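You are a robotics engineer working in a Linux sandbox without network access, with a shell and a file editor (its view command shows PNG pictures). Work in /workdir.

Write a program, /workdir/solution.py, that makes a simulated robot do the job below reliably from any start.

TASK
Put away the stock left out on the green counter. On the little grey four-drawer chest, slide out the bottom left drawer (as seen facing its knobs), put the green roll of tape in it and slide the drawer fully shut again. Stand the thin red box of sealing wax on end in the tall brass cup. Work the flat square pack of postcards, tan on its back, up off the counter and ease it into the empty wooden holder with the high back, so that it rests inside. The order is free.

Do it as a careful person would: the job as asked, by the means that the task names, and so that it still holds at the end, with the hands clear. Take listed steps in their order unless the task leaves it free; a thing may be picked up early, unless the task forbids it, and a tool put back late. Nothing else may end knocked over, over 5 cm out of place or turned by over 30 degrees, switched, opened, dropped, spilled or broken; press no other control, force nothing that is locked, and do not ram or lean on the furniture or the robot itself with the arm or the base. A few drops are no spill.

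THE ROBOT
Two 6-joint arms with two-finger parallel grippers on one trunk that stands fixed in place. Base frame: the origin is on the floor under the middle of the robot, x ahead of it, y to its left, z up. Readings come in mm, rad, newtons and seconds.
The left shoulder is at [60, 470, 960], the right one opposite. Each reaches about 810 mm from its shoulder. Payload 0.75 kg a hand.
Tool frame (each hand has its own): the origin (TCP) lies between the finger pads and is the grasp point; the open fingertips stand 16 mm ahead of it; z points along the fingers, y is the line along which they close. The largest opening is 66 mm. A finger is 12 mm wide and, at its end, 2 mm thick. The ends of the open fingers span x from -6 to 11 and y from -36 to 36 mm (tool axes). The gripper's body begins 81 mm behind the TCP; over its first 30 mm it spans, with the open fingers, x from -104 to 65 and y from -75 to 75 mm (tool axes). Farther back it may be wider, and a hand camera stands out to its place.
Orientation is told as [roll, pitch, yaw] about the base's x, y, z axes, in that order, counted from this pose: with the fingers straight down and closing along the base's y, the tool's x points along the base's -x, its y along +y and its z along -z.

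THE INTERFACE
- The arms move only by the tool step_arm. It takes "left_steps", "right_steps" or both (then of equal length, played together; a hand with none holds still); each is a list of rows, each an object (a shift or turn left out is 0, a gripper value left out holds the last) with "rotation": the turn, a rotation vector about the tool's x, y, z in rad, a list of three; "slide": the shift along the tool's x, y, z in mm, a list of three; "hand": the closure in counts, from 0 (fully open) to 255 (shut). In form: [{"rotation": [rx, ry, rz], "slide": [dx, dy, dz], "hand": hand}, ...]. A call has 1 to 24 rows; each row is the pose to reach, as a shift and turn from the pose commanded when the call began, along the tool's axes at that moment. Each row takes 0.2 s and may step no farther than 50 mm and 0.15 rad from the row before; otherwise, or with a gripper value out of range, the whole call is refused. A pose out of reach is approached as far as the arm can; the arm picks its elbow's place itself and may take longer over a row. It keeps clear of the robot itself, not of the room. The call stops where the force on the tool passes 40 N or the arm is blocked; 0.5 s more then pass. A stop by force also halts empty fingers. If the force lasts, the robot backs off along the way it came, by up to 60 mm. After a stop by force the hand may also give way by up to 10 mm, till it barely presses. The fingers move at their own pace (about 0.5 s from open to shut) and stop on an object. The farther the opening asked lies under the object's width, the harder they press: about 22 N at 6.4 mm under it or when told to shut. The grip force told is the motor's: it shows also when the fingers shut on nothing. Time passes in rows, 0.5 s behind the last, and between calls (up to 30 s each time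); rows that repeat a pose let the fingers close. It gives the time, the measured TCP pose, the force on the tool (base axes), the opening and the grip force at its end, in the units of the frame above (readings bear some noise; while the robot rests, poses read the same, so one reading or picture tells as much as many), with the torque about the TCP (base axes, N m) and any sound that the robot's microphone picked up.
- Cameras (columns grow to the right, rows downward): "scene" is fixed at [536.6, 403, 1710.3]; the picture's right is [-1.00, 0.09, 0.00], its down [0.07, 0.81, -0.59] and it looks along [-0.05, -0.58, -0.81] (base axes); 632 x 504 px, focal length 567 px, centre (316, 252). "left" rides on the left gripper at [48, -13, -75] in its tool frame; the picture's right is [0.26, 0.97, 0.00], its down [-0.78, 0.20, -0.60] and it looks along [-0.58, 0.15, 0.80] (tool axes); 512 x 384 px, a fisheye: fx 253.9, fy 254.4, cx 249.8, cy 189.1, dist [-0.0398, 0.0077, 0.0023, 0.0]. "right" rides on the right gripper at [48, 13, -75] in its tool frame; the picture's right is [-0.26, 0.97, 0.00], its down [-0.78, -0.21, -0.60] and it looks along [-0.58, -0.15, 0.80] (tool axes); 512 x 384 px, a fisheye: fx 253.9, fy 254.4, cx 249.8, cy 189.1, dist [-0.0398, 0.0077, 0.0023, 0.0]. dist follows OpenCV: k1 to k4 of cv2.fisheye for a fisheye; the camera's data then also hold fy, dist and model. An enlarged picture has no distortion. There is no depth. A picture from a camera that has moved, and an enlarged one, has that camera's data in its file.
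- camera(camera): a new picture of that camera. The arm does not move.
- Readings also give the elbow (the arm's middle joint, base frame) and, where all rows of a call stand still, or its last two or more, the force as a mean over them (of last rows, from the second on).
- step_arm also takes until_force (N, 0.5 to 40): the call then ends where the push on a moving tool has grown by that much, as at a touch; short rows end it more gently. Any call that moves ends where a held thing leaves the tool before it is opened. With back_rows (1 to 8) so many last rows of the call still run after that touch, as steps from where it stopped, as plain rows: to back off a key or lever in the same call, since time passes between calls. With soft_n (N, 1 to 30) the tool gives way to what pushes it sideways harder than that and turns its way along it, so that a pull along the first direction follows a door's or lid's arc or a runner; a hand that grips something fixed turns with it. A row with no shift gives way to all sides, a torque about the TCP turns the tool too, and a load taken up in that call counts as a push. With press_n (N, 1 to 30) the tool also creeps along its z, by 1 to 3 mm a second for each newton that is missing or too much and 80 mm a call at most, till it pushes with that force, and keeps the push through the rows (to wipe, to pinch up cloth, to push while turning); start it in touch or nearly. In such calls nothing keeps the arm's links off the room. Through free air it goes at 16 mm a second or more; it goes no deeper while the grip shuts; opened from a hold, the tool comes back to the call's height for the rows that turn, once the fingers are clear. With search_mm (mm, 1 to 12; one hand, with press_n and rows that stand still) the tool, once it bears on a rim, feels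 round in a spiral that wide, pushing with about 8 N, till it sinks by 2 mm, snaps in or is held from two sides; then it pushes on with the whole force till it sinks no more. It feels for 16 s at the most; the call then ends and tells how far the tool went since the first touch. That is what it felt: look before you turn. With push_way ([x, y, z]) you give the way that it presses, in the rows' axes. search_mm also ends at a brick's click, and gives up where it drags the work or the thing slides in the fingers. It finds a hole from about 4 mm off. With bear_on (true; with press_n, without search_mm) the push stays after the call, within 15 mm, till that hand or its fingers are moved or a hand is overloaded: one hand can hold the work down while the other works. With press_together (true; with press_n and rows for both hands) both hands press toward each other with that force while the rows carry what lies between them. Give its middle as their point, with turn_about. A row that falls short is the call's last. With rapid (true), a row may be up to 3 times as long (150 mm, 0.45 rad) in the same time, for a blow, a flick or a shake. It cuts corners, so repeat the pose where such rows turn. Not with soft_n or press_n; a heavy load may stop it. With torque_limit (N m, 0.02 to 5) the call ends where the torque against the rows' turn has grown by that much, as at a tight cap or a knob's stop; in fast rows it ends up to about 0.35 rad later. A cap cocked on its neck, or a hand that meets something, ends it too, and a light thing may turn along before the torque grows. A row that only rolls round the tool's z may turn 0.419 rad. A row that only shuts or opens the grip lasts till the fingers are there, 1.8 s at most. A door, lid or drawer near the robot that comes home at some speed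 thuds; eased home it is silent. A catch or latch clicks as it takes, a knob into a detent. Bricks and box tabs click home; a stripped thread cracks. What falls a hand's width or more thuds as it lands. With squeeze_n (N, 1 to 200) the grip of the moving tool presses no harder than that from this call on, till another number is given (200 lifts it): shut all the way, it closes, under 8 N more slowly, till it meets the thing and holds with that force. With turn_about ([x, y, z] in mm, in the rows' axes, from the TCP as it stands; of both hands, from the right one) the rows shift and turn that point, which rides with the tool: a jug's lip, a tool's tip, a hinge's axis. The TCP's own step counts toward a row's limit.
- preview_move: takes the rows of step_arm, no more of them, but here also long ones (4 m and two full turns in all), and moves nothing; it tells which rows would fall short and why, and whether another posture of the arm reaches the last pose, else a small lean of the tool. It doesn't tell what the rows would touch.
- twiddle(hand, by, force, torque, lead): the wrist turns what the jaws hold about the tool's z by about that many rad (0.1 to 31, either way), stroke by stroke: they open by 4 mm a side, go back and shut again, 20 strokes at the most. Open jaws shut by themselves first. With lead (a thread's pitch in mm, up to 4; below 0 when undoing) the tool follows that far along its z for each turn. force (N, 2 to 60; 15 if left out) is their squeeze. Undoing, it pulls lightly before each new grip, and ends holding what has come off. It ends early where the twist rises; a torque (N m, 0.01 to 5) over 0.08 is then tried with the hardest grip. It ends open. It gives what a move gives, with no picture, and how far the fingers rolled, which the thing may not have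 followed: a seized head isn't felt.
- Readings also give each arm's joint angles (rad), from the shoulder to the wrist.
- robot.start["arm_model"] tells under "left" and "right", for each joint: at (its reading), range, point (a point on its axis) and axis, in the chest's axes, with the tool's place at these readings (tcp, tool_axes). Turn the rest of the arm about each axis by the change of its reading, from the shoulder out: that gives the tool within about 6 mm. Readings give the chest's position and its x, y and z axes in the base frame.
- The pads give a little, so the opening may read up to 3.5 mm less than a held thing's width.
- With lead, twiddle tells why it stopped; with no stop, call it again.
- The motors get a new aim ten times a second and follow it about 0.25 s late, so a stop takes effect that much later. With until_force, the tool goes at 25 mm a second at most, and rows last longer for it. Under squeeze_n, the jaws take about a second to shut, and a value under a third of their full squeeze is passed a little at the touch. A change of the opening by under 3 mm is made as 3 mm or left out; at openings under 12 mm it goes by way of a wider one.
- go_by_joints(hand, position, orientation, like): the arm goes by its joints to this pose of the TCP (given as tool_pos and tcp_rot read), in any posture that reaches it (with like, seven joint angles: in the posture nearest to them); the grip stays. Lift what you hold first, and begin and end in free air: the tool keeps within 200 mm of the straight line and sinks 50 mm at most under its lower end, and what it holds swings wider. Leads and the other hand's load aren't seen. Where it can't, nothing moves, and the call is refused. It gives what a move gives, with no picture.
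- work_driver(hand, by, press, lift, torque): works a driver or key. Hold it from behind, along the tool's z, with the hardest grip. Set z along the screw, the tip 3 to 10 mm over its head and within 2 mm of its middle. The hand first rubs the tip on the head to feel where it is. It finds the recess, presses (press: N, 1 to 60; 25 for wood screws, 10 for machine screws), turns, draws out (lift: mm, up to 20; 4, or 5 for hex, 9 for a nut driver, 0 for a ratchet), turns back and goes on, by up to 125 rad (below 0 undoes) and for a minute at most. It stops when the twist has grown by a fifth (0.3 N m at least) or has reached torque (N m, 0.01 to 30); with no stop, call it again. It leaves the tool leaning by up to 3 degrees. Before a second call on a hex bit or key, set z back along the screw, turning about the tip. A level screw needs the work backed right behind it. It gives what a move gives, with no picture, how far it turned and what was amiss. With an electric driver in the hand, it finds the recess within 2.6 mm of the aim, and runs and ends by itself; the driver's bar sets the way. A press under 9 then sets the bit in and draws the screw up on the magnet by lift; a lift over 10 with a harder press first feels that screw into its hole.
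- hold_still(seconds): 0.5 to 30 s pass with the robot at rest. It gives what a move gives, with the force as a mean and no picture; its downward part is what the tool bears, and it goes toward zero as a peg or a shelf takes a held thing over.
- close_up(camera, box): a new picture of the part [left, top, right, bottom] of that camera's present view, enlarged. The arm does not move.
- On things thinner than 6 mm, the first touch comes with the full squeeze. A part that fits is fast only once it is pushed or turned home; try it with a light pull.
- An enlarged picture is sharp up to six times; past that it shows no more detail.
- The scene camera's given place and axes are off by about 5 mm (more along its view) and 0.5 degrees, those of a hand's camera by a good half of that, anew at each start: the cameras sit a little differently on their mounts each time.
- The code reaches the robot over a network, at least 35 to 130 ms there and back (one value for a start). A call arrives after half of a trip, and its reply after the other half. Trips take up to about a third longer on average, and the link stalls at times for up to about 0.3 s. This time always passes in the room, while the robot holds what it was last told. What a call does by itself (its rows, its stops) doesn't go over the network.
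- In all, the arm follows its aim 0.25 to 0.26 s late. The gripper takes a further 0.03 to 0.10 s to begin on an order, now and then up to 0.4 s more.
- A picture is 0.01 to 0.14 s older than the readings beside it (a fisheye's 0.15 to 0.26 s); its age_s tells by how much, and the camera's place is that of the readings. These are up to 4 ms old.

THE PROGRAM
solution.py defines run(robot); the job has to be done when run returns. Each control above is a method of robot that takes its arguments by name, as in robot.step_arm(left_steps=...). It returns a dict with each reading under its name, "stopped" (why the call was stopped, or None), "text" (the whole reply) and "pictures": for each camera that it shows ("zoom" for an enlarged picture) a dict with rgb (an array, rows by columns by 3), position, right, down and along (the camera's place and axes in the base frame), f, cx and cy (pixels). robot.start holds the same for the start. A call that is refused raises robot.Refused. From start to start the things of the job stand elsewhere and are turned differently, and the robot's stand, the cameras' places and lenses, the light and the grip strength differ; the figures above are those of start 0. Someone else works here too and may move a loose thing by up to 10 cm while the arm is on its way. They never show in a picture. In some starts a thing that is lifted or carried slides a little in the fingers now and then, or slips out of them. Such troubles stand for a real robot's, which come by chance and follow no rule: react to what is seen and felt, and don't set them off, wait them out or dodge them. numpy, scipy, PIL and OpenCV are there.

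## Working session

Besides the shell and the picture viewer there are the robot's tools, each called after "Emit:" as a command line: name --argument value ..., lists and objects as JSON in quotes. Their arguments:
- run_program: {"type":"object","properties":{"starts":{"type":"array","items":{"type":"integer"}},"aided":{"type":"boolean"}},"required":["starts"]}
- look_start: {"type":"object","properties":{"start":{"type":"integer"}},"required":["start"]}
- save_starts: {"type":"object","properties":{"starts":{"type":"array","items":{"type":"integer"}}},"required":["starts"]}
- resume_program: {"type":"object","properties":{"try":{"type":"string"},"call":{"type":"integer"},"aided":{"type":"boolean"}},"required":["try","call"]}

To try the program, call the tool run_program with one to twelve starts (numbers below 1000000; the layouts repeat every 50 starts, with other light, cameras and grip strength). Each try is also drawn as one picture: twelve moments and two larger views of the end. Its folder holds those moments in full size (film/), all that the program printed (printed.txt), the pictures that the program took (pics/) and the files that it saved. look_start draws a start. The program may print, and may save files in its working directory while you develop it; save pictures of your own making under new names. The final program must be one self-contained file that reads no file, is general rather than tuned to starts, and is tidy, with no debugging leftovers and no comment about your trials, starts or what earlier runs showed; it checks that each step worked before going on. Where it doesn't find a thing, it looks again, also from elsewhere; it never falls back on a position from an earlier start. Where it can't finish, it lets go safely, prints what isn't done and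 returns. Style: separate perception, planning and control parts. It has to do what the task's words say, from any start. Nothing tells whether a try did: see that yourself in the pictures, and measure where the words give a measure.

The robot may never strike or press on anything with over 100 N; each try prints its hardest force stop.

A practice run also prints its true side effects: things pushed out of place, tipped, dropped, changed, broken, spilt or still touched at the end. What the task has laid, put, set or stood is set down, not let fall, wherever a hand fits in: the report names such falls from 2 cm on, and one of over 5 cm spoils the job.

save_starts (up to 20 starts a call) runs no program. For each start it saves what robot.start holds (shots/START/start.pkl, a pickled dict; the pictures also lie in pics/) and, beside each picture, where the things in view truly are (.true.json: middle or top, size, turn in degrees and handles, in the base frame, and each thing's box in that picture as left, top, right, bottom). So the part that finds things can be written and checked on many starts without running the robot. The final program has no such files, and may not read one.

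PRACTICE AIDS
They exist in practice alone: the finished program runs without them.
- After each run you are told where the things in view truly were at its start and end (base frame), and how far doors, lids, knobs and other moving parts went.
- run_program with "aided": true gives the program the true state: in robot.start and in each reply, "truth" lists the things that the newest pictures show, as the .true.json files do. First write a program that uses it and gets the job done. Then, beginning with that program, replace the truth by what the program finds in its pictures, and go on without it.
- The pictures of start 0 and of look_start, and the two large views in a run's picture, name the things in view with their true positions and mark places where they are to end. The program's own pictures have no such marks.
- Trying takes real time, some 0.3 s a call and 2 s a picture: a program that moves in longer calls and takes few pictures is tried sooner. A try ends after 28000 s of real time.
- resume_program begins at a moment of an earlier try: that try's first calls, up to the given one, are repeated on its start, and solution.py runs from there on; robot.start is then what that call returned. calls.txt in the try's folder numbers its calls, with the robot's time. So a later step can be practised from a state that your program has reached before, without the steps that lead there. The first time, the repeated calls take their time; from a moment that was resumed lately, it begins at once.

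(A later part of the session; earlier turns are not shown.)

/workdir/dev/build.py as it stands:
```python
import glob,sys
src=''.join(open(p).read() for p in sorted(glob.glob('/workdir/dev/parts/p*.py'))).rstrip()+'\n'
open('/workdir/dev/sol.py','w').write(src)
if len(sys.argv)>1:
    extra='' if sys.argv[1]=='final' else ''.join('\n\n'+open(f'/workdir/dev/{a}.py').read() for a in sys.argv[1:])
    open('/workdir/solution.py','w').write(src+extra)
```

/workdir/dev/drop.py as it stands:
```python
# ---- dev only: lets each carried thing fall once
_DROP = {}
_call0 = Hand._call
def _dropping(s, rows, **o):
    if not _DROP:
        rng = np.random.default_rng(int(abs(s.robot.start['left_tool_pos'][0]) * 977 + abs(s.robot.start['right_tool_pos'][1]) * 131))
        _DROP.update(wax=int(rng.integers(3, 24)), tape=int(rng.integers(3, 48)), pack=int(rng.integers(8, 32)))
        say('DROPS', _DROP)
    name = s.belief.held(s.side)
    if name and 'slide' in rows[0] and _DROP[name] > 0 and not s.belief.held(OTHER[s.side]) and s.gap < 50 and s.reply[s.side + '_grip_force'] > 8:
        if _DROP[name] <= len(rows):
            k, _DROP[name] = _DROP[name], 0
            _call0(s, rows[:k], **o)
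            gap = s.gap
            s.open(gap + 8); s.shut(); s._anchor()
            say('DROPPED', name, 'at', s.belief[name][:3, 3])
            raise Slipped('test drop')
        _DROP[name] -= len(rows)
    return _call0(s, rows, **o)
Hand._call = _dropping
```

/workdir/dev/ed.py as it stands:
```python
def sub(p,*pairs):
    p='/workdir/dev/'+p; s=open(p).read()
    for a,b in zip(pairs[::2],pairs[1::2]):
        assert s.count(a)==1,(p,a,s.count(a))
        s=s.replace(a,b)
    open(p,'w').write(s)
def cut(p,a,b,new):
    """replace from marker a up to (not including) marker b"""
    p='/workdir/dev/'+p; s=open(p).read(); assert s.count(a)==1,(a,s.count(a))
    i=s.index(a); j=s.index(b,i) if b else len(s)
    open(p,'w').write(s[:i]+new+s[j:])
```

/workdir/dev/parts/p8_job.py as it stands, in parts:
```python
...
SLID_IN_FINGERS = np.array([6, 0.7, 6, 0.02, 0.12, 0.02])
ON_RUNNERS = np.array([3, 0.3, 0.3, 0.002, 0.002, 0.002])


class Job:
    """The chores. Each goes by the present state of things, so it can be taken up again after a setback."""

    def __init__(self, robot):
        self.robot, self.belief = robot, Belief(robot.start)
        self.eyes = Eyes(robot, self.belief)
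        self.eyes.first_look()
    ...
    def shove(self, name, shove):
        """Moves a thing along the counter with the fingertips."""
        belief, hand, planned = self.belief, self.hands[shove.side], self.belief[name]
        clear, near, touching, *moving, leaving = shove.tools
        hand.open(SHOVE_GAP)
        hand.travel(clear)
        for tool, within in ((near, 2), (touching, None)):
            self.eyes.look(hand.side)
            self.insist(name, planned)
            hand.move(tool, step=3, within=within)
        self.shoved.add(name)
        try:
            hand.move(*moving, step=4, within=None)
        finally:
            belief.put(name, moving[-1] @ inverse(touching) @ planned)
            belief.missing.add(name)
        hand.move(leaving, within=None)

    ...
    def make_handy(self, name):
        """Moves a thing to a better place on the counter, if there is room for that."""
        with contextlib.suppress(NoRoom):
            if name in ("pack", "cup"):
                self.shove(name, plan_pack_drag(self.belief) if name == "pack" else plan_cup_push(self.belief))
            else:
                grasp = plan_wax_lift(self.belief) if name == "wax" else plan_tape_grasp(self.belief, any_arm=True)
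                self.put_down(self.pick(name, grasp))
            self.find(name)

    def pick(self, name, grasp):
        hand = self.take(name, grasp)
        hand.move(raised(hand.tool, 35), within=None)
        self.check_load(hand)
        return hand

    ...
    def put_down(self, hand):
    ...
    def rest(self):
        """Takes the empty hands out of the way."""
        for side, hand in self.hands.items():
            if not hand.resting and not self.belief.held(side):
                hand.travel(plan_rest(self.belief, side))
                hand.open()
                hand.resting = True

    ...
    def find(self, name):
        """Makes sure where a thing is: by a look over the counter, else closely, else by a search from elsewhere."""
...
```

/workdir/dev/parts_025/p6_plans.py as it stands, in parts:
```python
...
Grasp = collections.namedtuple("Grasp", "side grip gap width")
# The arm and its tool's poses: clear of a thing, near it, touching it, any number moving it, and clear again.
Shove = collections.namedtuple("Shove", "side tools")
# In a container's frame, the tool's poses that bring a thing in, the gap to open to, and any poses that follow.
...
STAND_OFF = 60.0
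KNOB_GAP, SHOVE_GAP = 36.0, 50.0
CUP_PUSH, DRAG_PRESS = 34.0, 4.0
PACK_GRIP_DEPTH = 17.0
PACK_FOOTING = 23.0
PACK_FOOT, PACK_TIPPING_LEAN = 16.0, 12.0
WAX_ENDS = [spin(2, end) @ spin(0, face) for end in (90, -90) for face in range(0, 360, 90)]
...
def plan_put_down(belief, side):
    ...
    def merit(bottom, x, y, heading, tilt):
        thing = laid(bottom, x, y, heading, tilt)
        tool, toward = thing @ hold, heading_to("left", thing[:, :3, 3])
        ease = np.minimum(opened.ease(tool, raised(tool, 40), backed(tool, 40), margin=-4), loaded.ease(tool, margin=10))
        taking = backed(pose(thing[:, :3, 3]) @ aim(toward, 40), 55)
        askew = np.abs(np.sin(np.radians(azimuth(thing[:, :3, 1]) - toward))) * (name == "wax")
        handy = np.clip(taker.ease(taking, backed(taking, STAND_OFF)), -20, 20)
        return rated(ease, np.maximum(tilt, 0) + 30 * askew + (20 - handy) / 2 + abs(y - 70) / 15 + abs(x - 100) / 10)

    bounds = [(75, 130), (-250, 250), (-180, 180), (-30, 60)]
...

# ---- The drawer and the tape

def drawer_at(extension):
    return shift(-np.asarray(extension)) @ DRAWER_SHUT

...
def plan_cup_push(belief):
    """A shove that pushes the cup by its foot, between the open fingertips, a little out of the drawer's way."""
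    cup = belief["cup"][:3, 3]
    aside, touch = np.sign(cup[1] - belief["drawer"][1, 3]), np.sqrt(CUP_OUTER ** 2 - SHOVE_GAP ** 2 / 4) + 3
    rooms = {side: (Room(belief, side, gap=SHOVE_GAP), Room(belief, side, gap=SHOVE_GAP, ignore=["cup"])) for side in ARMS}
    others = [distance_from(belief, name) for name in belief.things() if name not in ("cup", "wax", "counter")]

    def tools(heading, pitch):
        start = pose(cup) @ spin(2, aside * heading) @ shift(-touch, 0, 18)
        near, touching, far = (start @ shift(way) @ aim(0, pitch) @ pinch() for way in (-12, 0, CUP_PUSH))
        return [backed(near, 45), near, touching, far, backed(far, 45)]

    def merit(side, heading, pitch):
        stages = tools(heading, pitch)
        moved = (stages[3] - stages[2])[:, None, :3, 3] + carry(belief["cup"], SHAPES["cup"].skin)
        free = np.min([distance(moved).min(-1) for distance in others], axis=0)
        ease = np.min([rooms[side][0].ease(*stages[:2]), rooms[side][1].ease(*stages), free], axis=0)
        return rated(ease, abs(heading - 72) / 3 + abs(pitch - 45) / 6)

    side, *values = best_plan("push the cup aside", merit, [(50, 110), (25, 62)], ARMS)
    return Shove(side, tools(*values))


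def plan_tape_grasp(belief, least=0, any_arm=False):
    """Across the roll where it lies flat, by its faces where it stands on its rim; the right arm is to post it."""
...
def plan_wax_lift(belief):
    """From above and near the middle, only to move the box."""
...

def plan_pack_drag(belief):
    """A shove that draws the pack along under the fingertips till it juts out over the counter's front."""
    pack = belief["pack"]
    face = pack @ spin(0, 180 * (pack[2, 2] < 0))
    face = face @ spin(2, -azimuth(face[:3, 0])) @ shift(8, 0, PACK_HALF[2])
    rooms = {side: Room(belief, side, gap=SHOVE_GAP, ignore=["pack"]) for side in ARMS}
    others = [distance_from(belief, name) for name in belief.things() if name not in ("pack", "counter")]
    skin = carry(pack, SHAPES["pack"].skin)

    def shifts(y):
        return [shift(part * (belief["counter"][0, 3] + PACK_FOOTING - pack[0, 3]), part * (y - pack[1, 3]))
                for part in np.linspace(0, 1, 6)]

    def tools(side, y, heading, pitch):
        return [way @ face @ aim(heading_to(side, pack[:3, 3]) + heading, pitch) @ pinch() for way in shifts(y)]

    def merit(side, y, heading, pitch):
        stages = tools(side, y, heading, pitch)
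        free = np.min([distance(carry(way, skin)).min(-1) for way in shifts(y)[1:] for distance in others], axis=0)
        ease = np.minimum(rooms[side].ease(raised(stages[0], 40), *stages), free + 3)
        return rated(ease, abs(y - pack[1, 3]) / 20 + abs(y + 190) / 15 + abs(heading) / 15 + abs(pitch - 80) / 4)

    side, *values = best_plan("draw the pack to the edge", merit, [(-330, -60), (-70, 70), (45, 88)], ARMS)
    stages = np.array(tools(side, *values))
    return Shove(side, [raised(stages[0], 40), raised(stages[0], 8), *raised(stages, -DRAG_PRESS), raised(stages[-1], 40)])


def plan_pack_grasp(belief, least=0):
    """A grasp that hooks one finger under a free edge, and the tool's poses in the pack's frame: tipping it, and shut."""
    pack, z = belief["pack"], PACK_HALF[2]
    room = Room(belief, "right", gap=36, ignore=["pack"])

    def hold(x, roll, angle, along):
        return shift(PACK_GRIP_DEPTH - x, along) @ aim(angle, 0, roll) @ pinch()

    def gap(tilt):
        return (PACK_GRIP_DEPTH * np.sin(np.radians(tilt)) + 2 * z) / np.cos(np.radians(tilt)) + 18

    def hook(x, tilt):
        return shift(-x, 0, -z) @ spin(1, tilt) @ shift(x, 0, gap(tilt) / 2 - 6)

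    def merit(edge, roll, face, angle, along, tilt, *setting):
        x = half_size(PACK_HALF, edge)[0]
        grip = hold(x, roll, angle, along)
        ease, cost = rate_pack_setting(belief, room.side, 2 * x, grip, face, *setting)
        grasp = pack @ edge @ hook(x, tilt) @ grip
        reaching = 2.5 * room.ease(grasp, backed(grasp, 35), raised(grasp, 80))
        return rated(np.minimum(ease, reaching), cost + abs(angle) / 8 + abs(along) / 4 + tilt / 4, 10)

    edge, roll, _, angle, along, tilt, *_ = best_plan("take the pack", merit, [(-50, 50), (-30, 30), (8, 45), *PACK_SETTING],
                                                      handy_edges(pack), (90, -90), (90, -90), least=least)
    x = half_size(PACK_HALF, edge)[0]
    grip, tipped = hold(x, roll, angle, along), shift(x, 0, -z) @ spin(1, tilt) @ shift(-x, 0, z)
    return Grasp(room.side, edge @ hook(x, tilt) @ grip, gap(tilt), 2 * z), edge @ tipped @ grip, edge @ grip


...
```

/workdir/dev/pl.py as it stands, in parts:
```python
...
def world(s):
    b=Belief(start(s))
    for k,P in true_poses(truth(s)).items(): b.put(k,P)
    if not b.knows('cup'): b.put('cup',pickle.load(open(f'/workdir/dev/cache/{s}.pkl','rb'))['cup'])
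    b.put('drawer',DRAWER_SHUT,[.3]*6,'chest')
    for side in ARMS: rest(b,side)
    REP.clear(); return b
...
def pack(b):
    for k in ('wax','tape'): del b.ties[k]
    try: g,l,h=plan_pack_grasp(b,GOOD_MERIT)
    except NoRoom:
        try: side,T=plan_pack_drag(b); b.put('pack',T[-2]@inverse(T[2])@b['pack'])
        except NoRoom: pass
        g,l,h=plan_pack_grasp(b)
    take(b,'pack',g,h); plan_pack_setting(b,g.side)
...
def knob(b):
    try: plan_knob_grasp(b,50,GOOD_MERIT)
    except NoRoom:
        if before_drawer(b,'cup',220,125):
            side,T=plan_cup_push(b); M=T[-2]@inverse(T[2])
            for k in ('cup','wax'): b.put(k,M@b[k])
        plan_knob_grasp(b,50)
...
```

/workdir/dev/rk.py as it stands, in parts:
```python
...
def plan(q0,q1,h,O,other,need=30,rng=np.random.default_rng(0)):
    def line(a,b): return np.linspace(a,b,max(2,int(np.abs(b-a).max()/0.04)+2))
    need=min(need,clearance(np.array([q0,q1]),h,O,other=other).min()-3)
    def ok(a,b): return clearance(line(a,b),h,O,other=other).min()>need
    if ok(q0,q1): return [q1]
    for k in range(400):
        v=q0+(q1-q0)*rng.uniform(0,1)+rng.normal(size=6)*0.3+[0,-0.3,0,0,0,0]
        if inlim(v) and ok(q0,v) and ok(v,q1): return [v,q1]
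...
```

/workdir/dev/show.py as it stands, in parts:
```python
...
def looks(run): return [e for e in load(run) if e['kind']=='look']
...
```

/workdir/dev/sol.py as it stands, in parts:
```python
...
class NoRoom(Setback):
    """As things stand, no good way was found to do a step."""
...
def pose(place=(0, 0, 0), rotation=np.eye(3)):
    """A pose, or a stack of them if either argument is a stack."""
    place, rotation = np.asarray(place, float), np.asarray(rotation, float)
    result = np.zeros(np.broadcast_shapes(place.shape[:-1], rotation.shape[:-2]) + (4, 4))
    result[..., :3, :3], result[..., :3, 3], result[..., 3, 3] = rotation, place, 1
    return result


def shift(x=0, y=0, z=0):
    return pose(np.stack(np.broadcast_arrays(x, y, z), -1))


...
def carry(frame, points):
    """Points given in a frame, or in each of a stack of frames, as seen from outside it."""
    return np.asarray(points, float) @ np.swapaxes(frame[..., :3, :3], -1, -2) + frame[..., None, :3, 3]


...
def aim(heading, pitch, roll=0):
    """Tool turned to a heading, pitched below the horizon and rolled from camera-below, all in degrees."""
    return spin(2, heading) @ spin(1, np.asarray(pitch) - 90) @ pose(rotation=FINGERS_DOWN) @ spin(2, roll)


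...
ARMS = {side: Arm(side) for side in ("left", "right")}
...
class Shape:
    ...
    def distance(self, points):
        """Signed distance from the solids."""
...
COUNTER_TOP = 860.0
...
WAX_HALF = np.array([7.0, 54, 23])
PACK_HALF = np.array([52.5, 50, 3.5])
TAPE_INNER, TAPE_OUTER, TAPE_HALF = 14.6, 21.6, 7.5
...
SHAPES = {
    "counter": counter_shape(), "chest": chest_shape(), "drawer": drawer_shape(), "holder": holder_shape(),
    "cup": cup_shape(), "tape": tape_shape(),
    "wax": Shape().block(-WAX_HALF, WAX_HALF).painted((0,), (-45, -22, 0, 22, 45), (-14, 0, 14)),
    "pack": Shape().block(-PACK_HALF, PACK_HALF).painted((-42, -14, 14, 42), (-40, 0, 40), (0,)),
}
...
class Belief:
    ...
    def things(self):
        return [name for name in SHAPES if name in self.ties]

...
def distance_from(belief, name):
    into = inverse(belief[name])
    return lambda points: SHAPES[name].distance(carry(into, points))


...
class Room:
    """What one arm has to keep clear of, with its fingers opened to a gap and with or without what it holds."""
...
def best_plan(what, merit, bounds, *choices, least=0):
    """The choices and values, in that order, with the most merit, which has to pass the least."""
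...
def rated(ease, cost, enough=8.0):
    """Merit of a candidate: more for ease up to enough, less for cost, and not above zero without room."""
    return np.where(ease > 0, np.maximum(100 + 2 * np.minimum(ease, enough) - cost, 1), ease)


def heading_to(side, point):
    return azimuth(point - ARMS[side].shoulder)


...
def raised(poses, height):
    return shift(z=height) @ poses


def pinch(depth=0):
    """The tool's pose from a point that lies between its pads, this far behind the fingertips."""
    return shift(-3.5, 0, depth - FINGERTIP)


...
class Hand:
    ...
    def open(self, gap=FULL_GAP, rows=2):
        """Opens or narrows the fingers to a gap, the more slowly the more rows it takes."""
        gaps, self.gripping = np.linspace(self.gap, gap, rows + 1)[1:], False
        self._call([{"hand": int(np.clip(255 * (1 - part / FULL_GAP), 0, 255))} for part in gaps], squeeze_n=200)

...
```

```bash
cd /workdir/dev; cat > /tmp/e.py <<'E'
import sys; sys.path.insert(0,'/workdir/dev')
from ed import *
cut('parts/p6_plans.py','def plan_pack_drag(belief):','def plan_pack_grasp','')
sub('parts/p6_plans.py',
'''# The arm and its tool's poses: clear of a thing, near it, touching it, any number moving it, and clear again.
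Shove = collections.namedtuple("Shove", "side tools")''',
'''# The arm, its gap, and its tool's poses: clear of a thing, near it, touching it, any number moving it, clear again.
Shove = collections.namedtuple("Shove", "side gap tools")''',
'KNOB_GAP, SHOVE_GAP = 36.0, 50.0','KNOB_GAP, PUSH_GAP, DRAG_GAP = 36.0, 50.0, 22.0',
'PACK_FOOTING = 23.0\n','''# Where a thing is easy to take: how far behind the counter's front, and at which y.
HANDY = {"wax": (100, 70), "tape": (100, 70), "pack": (23, -190)}
HALF_THICKNESS = {"wax": WAX_HALF[0], "tape": TAPE_HALF, "pack": PACK_HALF[2]}
''',
'SHOVE_GAP ** 2','PUSH_GAP ** 2',
'(Room(belief, side, gap=SHOVE_GAP), Room(belief, side, gap=SHOVE_GAP, ignore=["cup"]))','(Room(belief, side, gap=PUSH_GAP), Room(belief, side, gap=PUSH_GAP, ignore=["cup"]))',
'return Shove(side, tools(*values))','return Shove(side, PUSH_GAP, tools(*values))',
'''        return rated(ease, np.maximum(tilt, 0) + 30 * askew + (20 - handy) / 2 + abs(y - 70) / 15 + abs(x - 100) / 10)
''','''        astray = abs(x - HANDY["wax"][0]) / 10 + abs(y - HANDY["wax"][1]) / 15
        return rated(ease, np.maximum(tilt, 0) + 30 * askew + (20 - handy) / 2 + astray)
''',
'''

# ---- The drawer and the tape
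''','''

def plan_drag(belief, name):
    """A shove that draws a flat-lying thing to a handy place under the fingertips; the pack then juts out in front."""
    middle, skin, (footing, best_y) = belief[name][:3, 3], carry(belief[name], SHAPES[name].skin), HANDY[name]
    if middle[2] > COUNTER_TOP + 19:
        raise NoRoom(f"the {name} does not lie flat")
    rooms = {side: Room(belief, side, gap=DRAG_GAP, ignore=[name]) for side in ARMS}
    others = [distance_from(belief, other) for other in belief.things() if other not in (name, "counter")]

    def shifts(y):
        return [shift(part * (belief["counter"][0, 3] + footing - middle[0]), part * (y - middle[1]))
                for part in np.linspace(0, 1, 8)]

    def tools(side, y, heading, pitch):
        touch = pose(middle + [3, 0, HALF_THICKNESS[name]]) @ aim(heading_to(side, middle) + heading, pitch) @ pinch()
        return [way @ touch for way in shifts(y)]

    def merit(side, y, heading, pitch):
        stages = tools(side, y, heading, pitch)
        free = np.min([distance(carry(way, skin)).min(-1) for way in shifts(y)[1:] for distance in others], axis=0)
        ease = np.minimum(rooms[side].ease(raised(stages[0], 40), *stages), free + 3)
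        return rated(ease, abs(y - middle[1]) / 20 + abs(y - best_y) / 15 + abs(heading) / 15 + abs(pitch - 80) / 4)

    side, *values = best_plan(f"draw the {name} along", merit, [(best_y - 140, best_y + 140), (-70, 70), (40, 88)], ARMS)
    stages = np.array(tools(side, *values))
    return Shove(side, DRAG_GAP, [raised(stages[0], 40), raised(stages[0], 8), *raised(stages, -DRAG_PRESS),
                                  raised(stages[-1], 40)])


# ---- The drawer and the tape
''')
sub('parts/p8_job.py','hand.open(SHOVE_GAP)','hand.open(shove.gap)',
'''        with contextlib.suppress(NoRoom):
            if name in ("pack", "cup"):
                self.shove(name, plan_pack_drag(self.belief) if name == "pack" else plan_cup_push(self.belief))
            else:
                grasp = plan_wax_lift(self.belief) if name == "wax" else plan_tape_grasp(self.belief, any_arm=True)
                self.put_down(self.pick(name, grasp))
            self.find(name)
''','''        for plan in WAYS_TO_MOVE[name]:
            try:
                way = plan(self.belief)
            except NoRoom:
                continue
            if isinstance(way, Shove):
                self.shove(name, way)
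            else:
                self.put_down(self.pick(name, way))
            return self.find(name)
''','''ON_RUNNERS = np.array([3, 0.3, 0.3, 0.002, 0.002, 0.002])
''','''ON_RUNNERS = np.array([3, 0.3, 0.3, 0.002, 0.002, 0.002])
# The plans, best first, by which each thing can be moved on the counter; they give a grasp or a shove.
WAYS_TO_MOVE = {
    "wax": [plan_wax_lift, functools.partial(plan_drag, name="wax")],
    "tape": [functools.partial(plan_tape_grasp, any_arm=True), functools.partial(plan_drag, name="tape")],
    "pack": [functools.partial(plan_drag, name="pack")],
    "cup": [plan_cup_push],
}
''')
E
./py /tmp/e.py; python3 build.py; sed -i "s/side,T=plan_pack_drag(b)/side,_,T=plan_drag(b,'pack')/; s/side,T=plan_cup_push/side,_,T=plan_cup_push/" pl.py; cat > /tmp/t.py <<'E'
import sys; sys.path.insert(0,'/workdir/dev')
from show import *
import pl
b=looks('025_start300')[13]['after']
for s in ARMS: pl.rest(b,s)
S=plan_drag(b,'wax'); print(pl.REP, S.tools[2][:3,3], S.tools[-2][:3,3], b['wax'][:3,3], b['tape'][:3,3])
E
./py /tmp/t.py; TH=0 ./py pl.py askew 0 3 7
```

```text
['draw:107 [left,79,0,54]'] [595.42  48.48 884.97] [431.82  83.48 884.97] [597.57  44.41 866.97] [406.4    2.66 867.53]
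0 FAIL(take the pack) draw:112 [right,-190,0,80] take:94 [-90,-90,37,0,28,-12,-6] stand:102 [-90,-11,-11]
3 FAIL(take the pack) draw:110 [right,-190,0,80] take:108 [-90,-90,-1,0,30,12,12] stand:111 [-90,12,12]
7 FAIL(take the pack) draw:112 [right,-190,0,80] take:107 [90,90,-14,0,29,11,12] stand:112 [90,12,12]
```

```bash
cd /workdir/dev; sed -i 's/wax=int(rng.integers(3, 24))/wax=int(rng.integers(8, 32))/' drop.py; python3 build.py harness drop main; rm -rf parts_025; cp -r parts parts_026
```

```text
(no output)
```

Emit:
run_program --starts '[302,309,314,318,323,331,338,344]' --aided true

```text
start 302: the program ran to its end; ended at 623 s after 348 calls; force stops 0; side effects: none; picture: runs/026_start302/film.png
truly, at the start (base frame, mm): third small drawer middle [597.0, -32.0, 888.0], slid to 0.0 (shut 0.0, open 50.0); washi tape roll middle [347.0, 11.0, 867.0], turned -131.0 degrees; third small drawer tray top [597.0, -32.0, 868.0], turned -90.0 degrees; sealing wax box middle [349.0, 186.0, 883.0], turned -84.0 degrees; postcard pack middle [312.0, -209.0, 863.0], turned -90.0 degrees; postcard box top [572.0, -332.0, 865.0], turned 177.0 degrees; second small drawer middle [597.0, -108.0, 953.0], slid to 0.0 (shut 0.0, open 50.0); first small drawer middle [597.0, -32.0, 953.0], slid to 0.0 (shut 0.0, open 50.0); small drawer chest middle [600.0, -70.0, 927.0], turned -90.0 degrees; cash key middle [501.0, 347.0, 965.0], slid to -0.0 (shut 0.0, open 3.0); fourth small drawer middle [597.0, -108.0, 888.0], slid to 0.0 (shut 0.0, open 50.0); spray bottle trigger middle [693.0, -250.0, 1085.0], turned to -0.0 degrees (shut 0.0, open 20.0); postcard box middle [572.0, -332.0, 901.0], turned 177.0 degrees; brass cup middle [574.0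, 230.0, 910.0], turned 77.0 degrees; add key middle [543.0, 347.0, 965.0], slid to -0.0 (shut 0.0, open 3.0); three key middle [501.0, 392.0, 965.0], slid to -0.0 (shut 0.0, open 3.0)
truly, at the end (base frame, mm): third small drawer middle [599.0, -31.0, 888.0], slid to -0.0 (shut 0.0, open 50.0); third small drawer tray top [600.0, -31.0, 868.0], turned -91.0 degrees; sealing wax box middle [576.0, 231.0, 918.0], turned 88.0 degrees; postcard pack middle [571.0, -366.0, 916.0], turned 176.0 degrees; postcard box top [572.0, -332.0, 865.0], turned 177.0 degrees; cash key middle [501.0, 347.0, 965.0], slid to -0.0 (shut 0.0, open 3.0); three key middle [501.0, 392.0, 965.0], slid to -0.0 (shut 0.0, open 3.0); zero key middle [459.0, 470.0, 965.0], slid to -0.0 (shut 0.0, open 3.0); two key middle [501.0, 431.0, 965.0], slid to -0.0 (shut 0.0, open 3.0); add key middle [543.0, 347.0, 965.0], slid to -0.0 (shut 0.0, open 3.0); one key middle [501.0, 470.0, 965.0], slid to -0.0 (shut 0.0, open 3.0); six key middle [543.0, 392.0, 965.0], slid to -0.0 (shut 0.0, open 3.0); five key middle [543.0, 431.0, 965.0], slid to -0.0 (shut 0.0, open 3.0); cash drawer middle [483.0, 469.0, 889.0], slid to 0.0 (shut 0.0, open 170.0); clear key middle [585.0, 347.0, 965.0], slid to -0.0 (shut 0.0, open 3.0); four key middle [543.0, 470.0, 965.0], slid to -0.0 (shut 0.0, open 3.0)
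truly, parts that move: third small drawer slides from 0 (shut) to 50 (open) mm: 0 at the start, 0 to 50 on the way, -0 at the end; second small drawer slides from 0 (shut) to 50 (open) mm: 0 at the start, 0 to 0 on the way, 0 at the end; first small drawer slides from 0 (shut) to 50 (open) mm: 0 at the start, 0 to 0 on the way, 0 at the end; cash key slides from 0 (shut) to 3 (open) mm: -0 at the start, -0 to -0 on the way, -0 at the end; fourth small drawer slides from 0 (shut) to 50 (open) mm: 0 at the start, 0 to 0 on the way, 0 at the end; spray bottle trigger turns from 0 (shut) to 20 (open) degrees: -0 at the start, -0 to -0 on the way, -0 at the end; add key slides from 0 (shut) to 3 (open) mm: -0 at the start, -0 to -0 on the way, -0 at the end; three key slides from 0 (shut) to 3 (open) mm: -0 at the start, -0 to -0 on the way, -0 at the end
Setback: test drop.
Setback: the tape has moved.
Setback: test drop.
Setback: test drop.

start 309: the program ran to its end; ended at 728 s after 394 calls; force stops 0; side effects: postcard box was pushed out of place; picture: runs/026_start309/film.png
truly, at the start (base frame, mm): third small drawer middle [547.0, -82.0, 888.0], slid to 0.0 (shut 0.0, open 50.0); washi tape roll middle [280.0, 54.0, 867.0], turned 160.0 degrees; third small drawer tray top [547.0, -82.0, 868.0], turned -90.0 degrees; sealing wax box middle [411.0, 102.0, 883.0], turned 33.0 degrees; postcard pack middle [262.0, -259.0, 863.0], turned -90.0 degrees; postcard box top [421.0, -341.0, 865.0], turned 60.0 degrees; postcard box middle [421.0, -341.0, 901.0], turned 60.0 degrees; second small drawer middle [546.0, -158.0, 953.0], slid to 0.0 (shut 0.0, open 50.0); spray bottle trigger middle [643.0, -300.0, 1085.0], turned to -0.0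 degrees (shut 0.0, open 20.0); cash key middle [451.0, 297.0, 965.0], slid to -0.0 (shut 0.0, open 3.0); brass cup middle [527.0, 40.0, 910.0], turned -173.0 degrees; first small drawer middle [547.0, -82.0, 953.0], slid to 0.0 (shut 0.0, open 50.0); small drawer chest middle [550.0, -120.0, 927.0], turned -90.0 degrees; fourth small drawer middle [546.0, -158.0, 888.0], slid to 0.0 (shut 0.0, open 50.0); three key middle [451.0, 342.0, 965.0], slid to -0.0 (shut 0.0, open 3.0); six key middle [493.0, 342.0, 965.0], slid to -0.0 (shut 0.0, open 3.0)
truly, at the end (base frame, mm): third small drawer middle [549.0, -81.0, 888.0], slid to 0.0 (shut 0.0, open 50.0); third small drawer tray top [550.0, -81.0, 868.0], turned -91.0 degrees; sealing wax box middle [527.0, 40.0, 918.0], turned -147.0 degrees; postcard pack middle [417.0, -257.0, 916.0], turned 58.0 degrees; postcard box top [446.0, -276.0, 865.0], turned 58.0 degrees; cash key middle [451.0, 297.0, 965.0], slid to -0.0 (shut 0.0, open 3.0); zero key middle [409.0, 420.0, 965.0], slid to -0.0 (shut 0.0, open 3.0); three key middle [451.0, 342.0, 965.0], slid to -0.0 (shut 0.0, open 3.0); two dollar coin middle [372.0, 322.0, 876.0], turned -90.0 degrees; one key middle [451.0, 420.0, 965.0], slid to -0.0 (shut 0.0, open 3.0); add key middle [493.0, 297.0, 965.0], slid to -0.0 (shut 0.0, open 3.0); six key middle [493.0, 342.0, 965.0], slid to -0.0 (shut 0.0, open 3.0); postcard box middle [446.0, -276.0, 901.0], turned 58.0 degrees; cash drawer middle [433.0, 419.0, 889.0], slid to 0.0 (shut 0.0, open 170.0); clear key middle [535.0, 297.0, 965.0], slid to -0.0 (shut 0.0, open 3.0); nine key middle [535.0, 342.0, 965.0], slid to -0.0 (shut 0.0, open 3.0)
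truly, parts that move: third small drawer slides from 0 (shut) to 50 (open) mm: 0 at the start, 0 to 50 on the way, 0 at the end; second small drawer slides from 0 (shut) to 50 (open) mm: 0 at the start, 0 to 0 on the way, 0 at the end; spray bottle trigger turns from 0 (shut) to 20 (open) degrees: -0 at the start, -0 to -0 on the way, -0 at the end; cash key slides from 0 (shut) to 3 (open) mm: -0 at the start, -0 to -0 on the way, -0 at the end; first small drawer slides from 0 (shut) to 50 (open) mm: 0 at the start, 0 to 0 on the way, 0 at the end; fourth small drawer slides from 0 (shut) to 50 (open) mm: 0 at the start, 0 to 0 on the way, 0 at the end; three key slides from 0 (shut) to 3 (open) mm: -0 at the start, -0 to -0 on the way, -0 at the end; six key slides from 0 (shut) to 3 (open) mm: -0 at the start, -0 to -0 on the way, -0 at the end
Setback: test drop.
Setback: test drop.
Setback: the tape has moved.
Setback: test drop.
Setback: the holder has moved.

start 314: the program ran to its end; ended at 529 s after 281 calls; force stops 0; side effects: none; picture: runs/026_start314/film.png
truly, at the start (base frame, mm): third small drawer middle [597.0, -32.0, 888.0], slid to 0.0 (shut 0.0, open 50.0); washi tape roll middle [438.0, 75.0, 867.0], turned 45.0 degrees; sealing wax box middle [335.0, 90.0, 883.0], turned -24.0 degrees; postcard pack middle [312.0, -209.0, 863.0], turned -90.0 degrees; postcard box top [491.0, -266.0, 865.0], turned -46.0 degrees; postcard box middle [491.0, -266.0, 901.0], turned -46.0 degrees; second small drawer middle [597.0, -108.0, 953.0], slid to 0.0 (shut 0.0, open 50.0); first small drawer middle [597.0, -32.0, 953.0], slid to 0.0 (shut 0.0, open 50.0); small drawer chest middle [600.0, -70.0, 927.0], turned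 -90.0 degrees; fourth small drawer middle [597.0, -108.0, 888.0], slid to 0.0 (shut 0.0, open 50.0); add key middle [543.0, 347.0, 965.0], slid to -0.0 (shut 0.0, open 3.0); spray bottle trigger middle [693.0, -250.0, 1085.0], turned to -0.0 degrees (shut 0.0, open 20.0); brass cup middle [615.0, 167.0, 910.0], turned 22.0 degrees; clear key middle [585.0, 347.0, 965.0], slid to -0.0 (shut 0.0, open 3.0); two key middle [501.0, 431.0, 965.0], slid to -0.0 (shut 0.0, open 3.0)
truly, at the end (base frame, mm): third small drawer middle [598.0, -32.0, 888.0], slid to -0.0 (shut 0.0, open 50.0); third small drawer tray top [599.0, -32.0, 868.0], turned -90.0 degrees; sealing wax box middle [614.0, 166.0, 918.0], turned -28.0 degrees; postcard pack middle [519.0, -241.0, 913.0], turned 40.0 degrees; postcard box top [494.0, -261.0, 865.0], turned -50.0 degrees; cash key middle [501.0, 347.0, 965.0], slid to -0.0 (shut 0.0, open 3.0); zero key middle [459.0, 470.0, 965.0], slid to -0.0 (shut 0.0, open 3.0); add key middle [543.0, 347.0, 965.0], slid to -0.0 (shut 0.0, open 3.0); postcard box middle [494.0, -261.0, 901.0], turned -50.0 degrees; six key middle [543.0, 392.0, 965.0], slid to -0.0 (shut 0.0, open 3.0); one key middle [501.0, 470.0, 965.0], slid to -0.0 (shut 0.0, open 3.0); cash drawer middle [483.0, 469.0, 889.0], slid to 0.0 (shut 0.0, open 170.0); clear key middle [585.0, 347.0, 965.0], slid to -0.0 (shut 0.0, open 3.0); nine key middle [585.0, 392.0, 965.0], slid to -0.0 (shut 0.0, open 3.0); eight key middle [585.0, 431.0, 965.0], slid to -0.0 (shut 0.0, open 3.0); seven key middle [585.0, 470.0, 965.0], slid to -0.0 (shut 0.0, open 3.0)
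truly, parts that move: third small drawer slides from 0 (shut) to 50 (open) mm: 0 at the start, 0 to 50 on the way, -0 at the end; second small drawer slides from 0 (shut) to 50 (open) mm: 0 at the start, 0 to 0 on the way, 0 at the end; first small drawer slides from 0 (shut) to 50 (open) mm: 0 at the start, 0 to 0 on the way, 0 at the end; fourth small drawer slides from 0 (shut) to 50 (open) mm: 0 at the start, 0 to 0 on the way, 0 at the end; add key slides from 0 (shut) to 3 (open) mm: -0 at the start, -0 to -0 on the way, -0 at the end; spray bottle trigger turns from 0 (shut) to 20 (open) degrees: -0 at the start, -0 to -0 on the way, -0 at the end; clear key slides from 0 (shut) to 3 (open) mm: -0 at the start, -0 to -0 on the way, -0 at the end; two key slides from 0 (shut) to 3 (open) mm: -0 at the start, -0 to -0 on the way, -0 at the end
Setback: test drop.
Setback: test drop.
Setback: test drop.

start 318: the program ran to its end; ended at 783 s after 378 calls; force stops 0; side effects: none; picture: runs/026_start318/film.png
truly, at the start (base frame, mm): third small drawer middle [647.0, -32.0, 888.0], slid to 0.0 (shut 0.0, open 50.0); washi tape roll middle [396.0, 96.0, 867.0], turned -140.0 degrees; third small drawer tray top [647.0, -32.0, 868.0], turned -90.0 degrees; sealing wax box middle [563.0, 240.0, 883.0], turned -104.0 degrees; brass cup top [513.0, 78.0, 864.0], turned 166.0 degrees; postcard pack middle [362.0, -209.0, 863.0], turned -90.0 degrees; postcard box top [513.0, -289.0, 865.0], turned 117.0 degrees; brass cup middle [513.0, 78.0, 910.0], turned 166.0 degrees; postcard box middle [513.0, -289.0, 901.0], turned 117.0 degrees; second small drawer middle [647.0, -108.0, 953.0], slid to 0.0 (shut 0.0, open 50.0); cash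 key middle [551.0, 347.0, 965.0], slid to -0.0 (shut 0.0, open 3.0); first small drawer middle [647.0, -32.0, 953.0], slid to 0.0 (shut 0.0, open 50.0); small drawer chest middle [650.0, -70.0, 927.0], turned -90.0 degrees; fourth small drawer middle [647.0, -108.0, 888.0], slid to 0.0 (shut 0.0, open 50.0); three key middle [551.0, 392.0, 965.0], slid to -0.0 (shut 0.0, open 3.0)
truly, at the end (base frame, mm): third small drawer middle [663.0, -28.0, 888.0], slid to 0.0 (shut 0.0, open 50.0); third small drawer tray top [663.0, -28.0, 868.0], turned -94.0 degrees; sealing wax box middle [510.0, 84.0, 918.0], turned 32.0 degrees; brass cup top [513.0, 78.0, 864.0], turned 166.0 degrees; postcard pack middle [484.0, -302.0, 915.0], turned -63.0 degrees; postcard box top [513.0, -289.0, 865.0], turned 117.0 degrees; cash key middle [551.0, 347.0, 965.0], slid to -0.0 (shut 0.0, open 3.0); postcard box middle [513.0, -289.0, 901.0], turned 117.0 degrees; three key middle [551.0, 392.0, 965.0], slid to -0.0 (shut 0.0, open 3.0); two key middle [551.0, 431.0, 965.0], slid to -0.0 (shut 0.0, open 3.0); add key middle [593.0, 347.0, 965.0], slid to -0.0 (shut 0.0, open 3.0); six key middle [593.0, 392.0, 965.0], slid to -0.0 (shut 0.0, open 3.0); five key middle [593.0, 431.0, 965.0], slid to -0.0 (shut 0.0, open 3.0); cash drawer middle [533.0, 469.0, 889.0], slid to 0.0 (shut 0.0, open 170.0); brass cup middle [513.0, 78.0, 910.0], turned 166.0 degrees; four key middle [593.0, 470.0, 965.0], slid to -0.0 (shut 0.0, open 3.0)
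truly, parts that move: third small drawer slides from 0 (shut) to 50 (open) mm: 0 at the start, 0 to 50 on the way, 0 at the end; second small drawer slides from 0 (shut) to 50 (open) mm: 0 at the start, 0 to 0.6 on the way, 0.4 at the end; cash key slides from 0 (shut) to 3 (open) mm: -0 at the start, -0 to -0 on the way, -0 at the end; first small drawer slides from 0 (shut) to 50 (open) mm: 0 at the start, 0 to 0.6 on the way, 0.6 at the end; fourth small drawer slides from 0 (shut) to 50 (open) mm: 0 at the start, 0 to 0.1 on the way, 0.1 at the end; three key slides from 0 (shut) to 3 (open) mm: -0 at the start, -0 to -0 on the way, -0 at the end; two key slides from 0 (shut) to 3 (open) mm: -0 at the start, -0 to -0 on the way, -0 at the end; one key slides from 0 (shut) to 3 (open) mm: -0 at the start, -0 to -0 on the way, -0 at the end
Setback: test drop.
Setback: test drop.
Setback: the tape has moved.
Setback: the tape is not in the drawer.
Setback: there is no room to take the tape.
Setback: test drop.
Setback: the tape is not to be seen.
Not done: the tape in the drawer.

start 323: the program ran to its end; ended at 604 s after 335 calls; force stops 0; side effects: none; picture: runs/026_start323/film.png
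truly, at the start (base frame, mm): third small drawer middle [597.0, -82.0, 888.0], slid to 0.0 (shut 0.0, open 50.0); washi tape roll middle [461.0, -32.0, 867.0], turned 58.0 degrees; third small drawer tray top [597.0, -82.0, 868.0], turned -90.0 degrees; sealing wax box middle [368.0, 184.0, 883.0], turned -101.0 degrees; postcard pack middle [312.0, -259.0, 863.0], turned -90.0 degrees; postcard box top [471.0, -309.0, 865.0], turned -7.0 degrees; postcard box middle [471.0, -309.0, 901.0], turned -7.0 degrees; brass cup middle [529.0, 121.0, 910.0], turned 37.0 degrees; second small drawer middle [597.0, -158.0, 953.0], slid to 0.0 (shut 0.0, open 50.0); cash key middle [501.0, 297.0, 965.0], slid to -0.0 (shut 0.0, open 3.0); first small drawer middle [597.0, -82.0, 953.0], slid to 0.0 (shut 0.0, open 50.0); small drawer chest middle [600.0, -120.0, 927.0], turned -90.0 degrees; three key middle [501.0, 342.0, 965.0], slid to -0.0 (shut 0.0, open 3.0); add key middle [543.0, 297.0, 965.0], slid to -0.0 (shut 0.0, open 3.0); fourth small drawer middle [597.0, -158.0, 888.0], slid to 0.0 (shut 0.0, open 50.0); two key middle [501.0, 381.0, 965.0], slid to -0.0 (shut 0.0, open 3.0)
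truly, at the end (base frame, mm): third small drawer middle [600.0, -81.0, 888.0], slid to -0.0 (shut 0.0, open 50.0); third small drawer tray top [600.0, -81.0, 868.0], turned -91.0 degrees; sealing wax box middle [528.0, 122.0, 918.0], turned -128.0 degrees; postcard pack middle [474.0, -269.0, 914.0], turned 82.0 degrees; postcard box top [472.0, -304.0, 865.0], turned -8.0 degrees; zero key middle [459.0, 420.0, 965.0], slid to -0.0 (shut 0.0, open 3.0); cash key middle [501.0, 297.0, 965.0], slid to -0.0 (shut 0.0, open 3.0); three key middle [501.0, 342.0, 965.0], slid to -0.0 (shut 0.0, open 3.0); postcard box middle [472.0, -304.0, 901.0], turned -8.0 degrees; two key middle [501.0, 381.0, 965.0], slid to -0.0 (shut 0.0, open 3.0); one key middle [501.0, 420.0, 965.0], slid to -0.0 (shut 0.0, open 3.0); add key middle [543.0, 297.0, 965.0], slid to -0.0 (shut 0.0, open 3.0); six key middle [543.0, 342.0, 965.0], slid to -0.0 (shut 0.0, open 3.0); five key middle [543.0, 381.0, 965.0], slid to -0.0 (shut 0.0, open 3.0); cash drawer middle [483.0, 419.0, 889.0], slid to 0.0 (shut 0.0, open 170.0); four key middle [543.0, 420.0, 965.0], slid to -0.0 (shut 0.0, open 3.0)
truly, parts that move: third small drawer slides from 0 (shut) to 50 (open) mm: 0 at the start, 0 to 50 on the way, -0 at the end; second small drawer slides from 0 (shut) to 50 (open) mm: 0 at the start, 0 to 0.3 on the way, 0.3 at the end; cash key slides from 0 (shut) to 3 (open) mm: -0 at the start, -0 to -0 on the way, -0 at the end; first small drawer slides from 0 (shut) to 50 (open) mm: 0 at the start, 0 to 0 on the way, 0 at the end; three key slides from 0 (shut) to 3 (open) mm: -0 at the start, -0 to -0 on the way, -0 at the end; add key slides from 0 (shut) to 3 (open) mm: -0 at the start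, -0 to -0 on the way, -0 at the end; fourth small drawer slides from 0 (shut) to 50 (open) mm: 0 at the start, 0 to 0 on the way, 0 at the end; two key slides from 0 (shut) to 3 (open) mm: -0 at the start, -0 to -0 on the way, -0 at the end
Setback: test drop.
Setback: test drop.
Setback: the pack has moved.
Setback: test drop.

start 331: the program ran to its end; ended at 613 s after 310 calls; force stops 0; side effects: postcard pack is still touched; picture: runs/026_start331/film.png
truly, at the start (base frame, mm): third small drawer middle [547.0, 18.0, 888.0], slid to 0.0 (shut 0.0, open 50.0); washi tape roll middle [368.0, 59.0, 867.0], turned 14.0 degrees; third small drawer tray top [547.0, 18.0, 868.0], turned -90.0 degrees; sealing wax box middle [256.0, 167.0, 883.0], turned 154.0 degrees; brass cup top [544.0, 149.0, 864.0], turned 14.0 degrees; postcard pack middle [262.0, -159.0, 863.0], turned -90.0 degrees; postcard box top [422.0, -133.0, 865.0], turned 111.0 degrees; postcard box middle [422.0, -133.0, 901.0], turned 111.0 degrees; second small drawer middle [547.0, -58.0, 953.0], slid to 0.0 (shut 0.0, open 50.0); first small drawer middle [547.0, 18.0, 953.0], slid to 0.0 (shut 0.0, open 50.0); small drawer chest middle [550.0, -20.0, 927.0], turned -90.0 degrees; fourth small drawer middle [547.0, -58.0, 888.0], slid to 0.0 (shut 0.0, open 50.0); brass cup middle [544.0, 149.0, 910.0], turned 14.0 degrees; cash key middle [451.0, 397.0, 965.0], slid to -0.0 (shut 0.0, open 3.0); spray bottle trigger middle [643.0, -200.0, 1085.0], turned to -0.0 degrees (shut 0.0, open 20.0); add key middle [493.0, 397.0, 965.0], slid to -0.0 (shut 0.0, open 3.0)
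truly, at the end (base frame, mm): sealing wax box middle [542.0, 148.0, 918.0], turned 122.0 degrees; brass cup top [544.0, 149.0, 864.0], turned 14.0 degrees; postcard pack middle [188.0, -203.0, 853.0], turned 48.0 degrees; postcard box top [422.0, -133.0, 865.0], turned 111.0 degrees; three key middle [451.0, 442.0, 965.0], slid to -0.0 (shut 0.0, open 3.0); two dollar coin middle [372.0, 422.0, 876.0], turned -90.0 degrees; two key middle [451.0, 481.0, 965.0], slid to -0.0 (shut 0.0, open 3.0); zero key middle [409.0, 520.0, 965.0], slid to -0.0 (shut 0.0, open 3.0); postcard box middle [422.0, -133.0, 901.0], turned 111.0 degrees; one key middle [451.0, 520.0, 965.0], slid to -0.0 (shut 0.0, open 3.0); five key middle [493.0, 481.0, 965.0], slid to -0.0 (shut 0.0, open 3.0); four key middle [493.0, 520.0, 965.0], slid to -0.0 (shut 0.0, open 3.0); cash drawer middle [433.0, 519.0, 889.0], slid to 0.0 (shut 0.0, open 170.0); desk lamp middle [501.0, -460.0, 1088.0], turned -90.0 degrees; brass cup middle [544.0, 149.0, 910.0], turned 14.0 degrees; seven key middle [535.0, 520.0, 965.0], slid to -0.0 (shut 0.0, open 3.0)
truly, parts that move: third small drawer slides from 0 (shut) to 50 (open) mm: 0 at the start, 0 to 50 on the way, -0 at the end; second small drawer slides from 0 (shut) to 50 (open) mm: 0 at the start, 0 to 0 on the way, 0 at the end; first small drawer slides from 0 (shut) to 50 (open) mm: 0 at the start, 0 to 0 on the way, 0 at the end; fourth small drawer slides from 0 (shut) to 50 (open) mm: 0 at the start, 0 to 0 on the way, 0 at the end; cash key slides from 0 (shut) to 3 (open) mm: -0 at the start, -0 to -0 on the way, -0 at the end; spray bottle trigger turns from 0 (shut) to 20 (open) degrees: -0 at the start, -0 to -0 on the way, -0 at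 the end; add key slides from 0 (shut) to 3 (open) mm: -0 at the start, -0 to -0 on the way, -0 at the end; six key slides from 0 (shut) to 3 (open) mm: -0 at the start, -0 to -0 on the way, -0 at the end
Setback: test drop.
Setback: test drop.
Setback: test drop.
Setback: the pack is not to be seen.
CRASH ValueError('max() iterable argument is empty')

start 338: the program ran to its end; ended at 617 s after 305 calls; force stops 0; side effects: none; picture: runs/026_start338/film.png
truly, at the start (base frame, mm): third small drawer middle [597.0, -32.0, 888.0], slid to 0.0 (shut 0.0, open 50.0); washi tape roll middle [442.0, 26.0, 867.0], turned -167.0 degrees; third small drawer tray top [597.0, -32.0, 868.0], turned -90.0 degrees; sealing wax box middle [395.0, 207.0, 883.0], turned 155.0 degrees; postcard pack middle [312.0, -209.0, 863.0], turned -90.0 degrees; postcard box top [482.0, -273.0, 865.0], turned 121.0 degrees; postcard box middle [482.0, -273.0, 901.0], turned 121.0 degrees; second small drawer middle [597.0, -108.0, 953.0], slid to 0.0 (shut 0.0, open 50.0); cash key middle [501.0, 347.0, 965.0], slid to -0.0 (shut 0.0, open 3.0); first small drawer middle [597.0, -32.0, 953.0], slid to 0.0 (shut 0.0, open 50.0); small drawer chest middle [600.0, -70.0, 927.0], turned -90.0 degrees; spray bottle trigger middle [693.0, -250.0, 1085.0], turned to -0.0 degrees (shut 0.0, open 20.0); fourth small drawer middle [597.0, -108.0, 888.0], slid to 0.0 (shut 0.0, open 50.0); three key middle [501.0, 392.0, 965.0], slid to -0.0 (shut 0.0, open 3.0); add key middle [543.0, 347.0, 965.0], slid to -0.0 (shut 0.0, open 3.0); brass cup middle [570.0, 224.0, 910.0], turned 134.0 degrees
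truly, at the end (base frame, mm): third small drawer middle [597.0, -32.0, 888.0], slid to -0.0 (shut 0.0, open 50.0); third small drawer tray top [597.0, -32.0, 868.0], turned -90.0 degrees; sealing wax box middle [598.0, 232.0, 967.0], turned -12.0 degrees; postcard pack middle [450.0, -288.0, 916.0], turned 121.0 degrees; postcard box top [482.0, -273.0, 865.0], turned 121.0 degrees; cash key middle [501.0, 347.0, 965.0], slid to -0.0 (shut 0.0, open 3.0); three key middle [501.0, 392.0, 965.0], slid to -0.0 (shut 0.0, open 3.0); zero key middle [459.0, 470.0, 965.0], slid to -0.0 (shut 0.0, open 3.0); postcard box middle [482.0, -273.0, 901.0], turned 121.0 degrees; two key middle [501.0, 431.0, 965.0], slid to -0.0 (shut 0.0, open 3.0); add key middle [543.0, 347.0, 965.0], slid to -0.0 (shut 0.0, open 3.0); one key middle [501.0, 470.0, 965.0], slid to -0.0 (shut 0.0, open 3.0); six key middle [543.0, 392.0, 965.0], slid to -0.0 (shut 0.0, open 3.0); five key middle [543.0, 431.0, 965.0], slid to -0.0 (shut 0.0, open 3.0); cash drawer middle [483.0, 469.0, 889.0], slid to 0.0 (shut 0.0, open 170.0); clear key middle [585.0, 347.0, 965.0], slid to -0.0 (shut 0.0, open 3.0)
truly, parts that move: third small drawer slides from 0 (shut) to 50 (open) mm: 0 at the start, 0 to 50 on the way, -0 at the end; second small drawer slides from 0 (shut) to 50 (open) mm: 0 at the start, 0 to 0 on the way, 0 at the end; cash key slides from 0 (shut) to 3 (open) mm: -0 at the start, -0 to -0 on the way, -0 at the end; first small drawer slides from 0 (shut) to 50 (open) mm: 0 at the start, 0 to 0 on the way, 0 at the end; spray bottle trigger turns from 0 (shut) to 20 (open) degrees: -0 at the start, -0 to -0 on the way, -0 at the end; fourth small drawer slides from 0 (shut) to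 50 (open) mm: 0 at the start, 0 to 0 on the way, 0 at the end; three key slides from 0 (shut) to 3 (open) mm: -0 at the start, -0 to -0 on the way, -0 at the end; add key slides from 0 (shut) to 3 (open) mm: -0 at the start, -0 to -0 on the way, -0 at the end
Setback: test drop.
Setback: the wax is not to be seen.
Setback: test drop.
Setback: test drop.

start 344: the program ran to its end; ended at 525 s after 300 calls; force stops 0; side effects: none; picture: runs/026_start344/film.png
truly, at the start (base frame, mm): third small drawer middle [597.0, 18.0, 888.0], slid to 0.0 (shut 0.0, open 50.0); washi tape roll middle [378.0, 51.0, 867.0], turned 124.0 degrees; third small drawer tray top [597.0, 18.0, 868.0], turned -90.0 degrees; sealing wax box middle [349.0, 267.0, 883.0], turned -176.0 degrees; brass cup top [703.0, 160.0, 864.0], turned -76.0 degrees; postcard pack middle [312.0, -159.0, 863.0], turned -90.0 degrees; postcard box top [485.0, -179.0, 865.0], turned 6.0 degrees; postcard box middle [485.0, -179.0, 901.0], turned 6.0 degrees; first small drawer middle [597.0, 18.0, 953.0], slid to 0.0 (shut 0.0, open 50.0); second small drawer middle [597.0, -58.0, 953.0], slid to 0.0 (shut 0.0, open 50.0); cash key middle [501.0, 397.0, 965.0], slid to -0.0 (shut 0.0, open 3.0); small drawer chest middle [600.0, -20.0, 927.0], turned -90.0 degrees; fourth small drawer middle [597.0, -58.0, 888.0], slid to 0.0 (shut 0.0, open 50.0); add key middle [543.0, 397.0, 965.0], slid to -0.0 (shut 0.0, open 3.0); three key middle [501.0, 442.0, 965.0], slid to -0.0 (shut 0.0, open 3.0); spray bottle trigger middle [693.0, -200.0, 1085.0], turned to -0.0 degrees (shut 0.0, open 20.0)
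truly, at the end (base frame, mm): third small drawer middle [609.0, 12.0, 888.0], slid to -0.0 (shut 0.0, open 50.0); third small drawer tray top [609.0, 12.0, 868.0], turned -92.0 degrees; sealing wax box middle [703.0, 163.0, 918.0], turned -110.0 degrees; brass cup top [703.0, 160.0, 864.0], turned -76.0 degrees; postcard pack middle [482.0, -146.0, 913.0], turned -84.0 degrees; postcard box top [485.0, -179.0, 865.0], turned 6.0 degrees; cash key middle [501.0, 397.0, 965.0], slid to -0.0 (shut 0.0, open 3.0); three key middle [501.0, 442.0, 965.0], slid to -0.0 (shut 0.0, open 3.0); add key middle [543.0, 397.0, 965.0], slid to -0.0 (shut 0.0, open 3.0); zero key middle [459.0, 520.0, 965.0], slid to -0.0 (shut 0.0, open 3.0); two key middle [501.0, 481.0, 965.0], slid to -0.0 (shut 0.0, open 3.0); postcard box middle [485.0, -179.0, 901.0], turned 6.0 degrees; six key middle [543.0, 442.0, 965.0], slid to -0.0 (shut 0.0, open 3.0); one key middle [501.0, 520.0, 965.0], slid to -0.0 (shut 0.0, open 3.0); five key middle [543.0, 481.0, 965.0], slid to -0.0 (shut 0.0, open 3.0); clear key middle [585.0, 397.0, 965.0], slid to -0.0 (shut 0.0, open 3.0)
truly, parts that move: third small drawer slides from 0 (shut) to 50 (open) mm: 0 at the start, 0 to 50 on the way, -0 at the end; first small drawer slides from 0 (shut) to 50 (open) mm: 0 at the start, 0 to 0 on the way, 0 at the end; second small drawer slides from 0 (shut) to 50 (open) mm: 0 at the start, 0 to 0.1 on the way, 0.1 at the end; cash key slides from 0 (shut) to 3 (open) mm: -0 at the start, -0 to -0 on the way, -0 at the end; fourth small drawer slides from 0 (shut) to 50 (open) mm: 0 at the start, 0 to 0 on the way, 0 at the end; add key slides from 0 (shut) to 3 (open) mm: -0 at the start, -0 to -0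 on the way, -0 at the end; three key slides from 0 (shut) to 3 (open) mm: -0 at the start, -0 to -0 on the way, -0 at the end; spray bottle trigger turns from 0 (shut) to 20 (open) degrees: -0 at the start, -0 to -0 on the way, -0 at the end
Setback: test drop.
Setback: test drop.
Setback: test drop.
```

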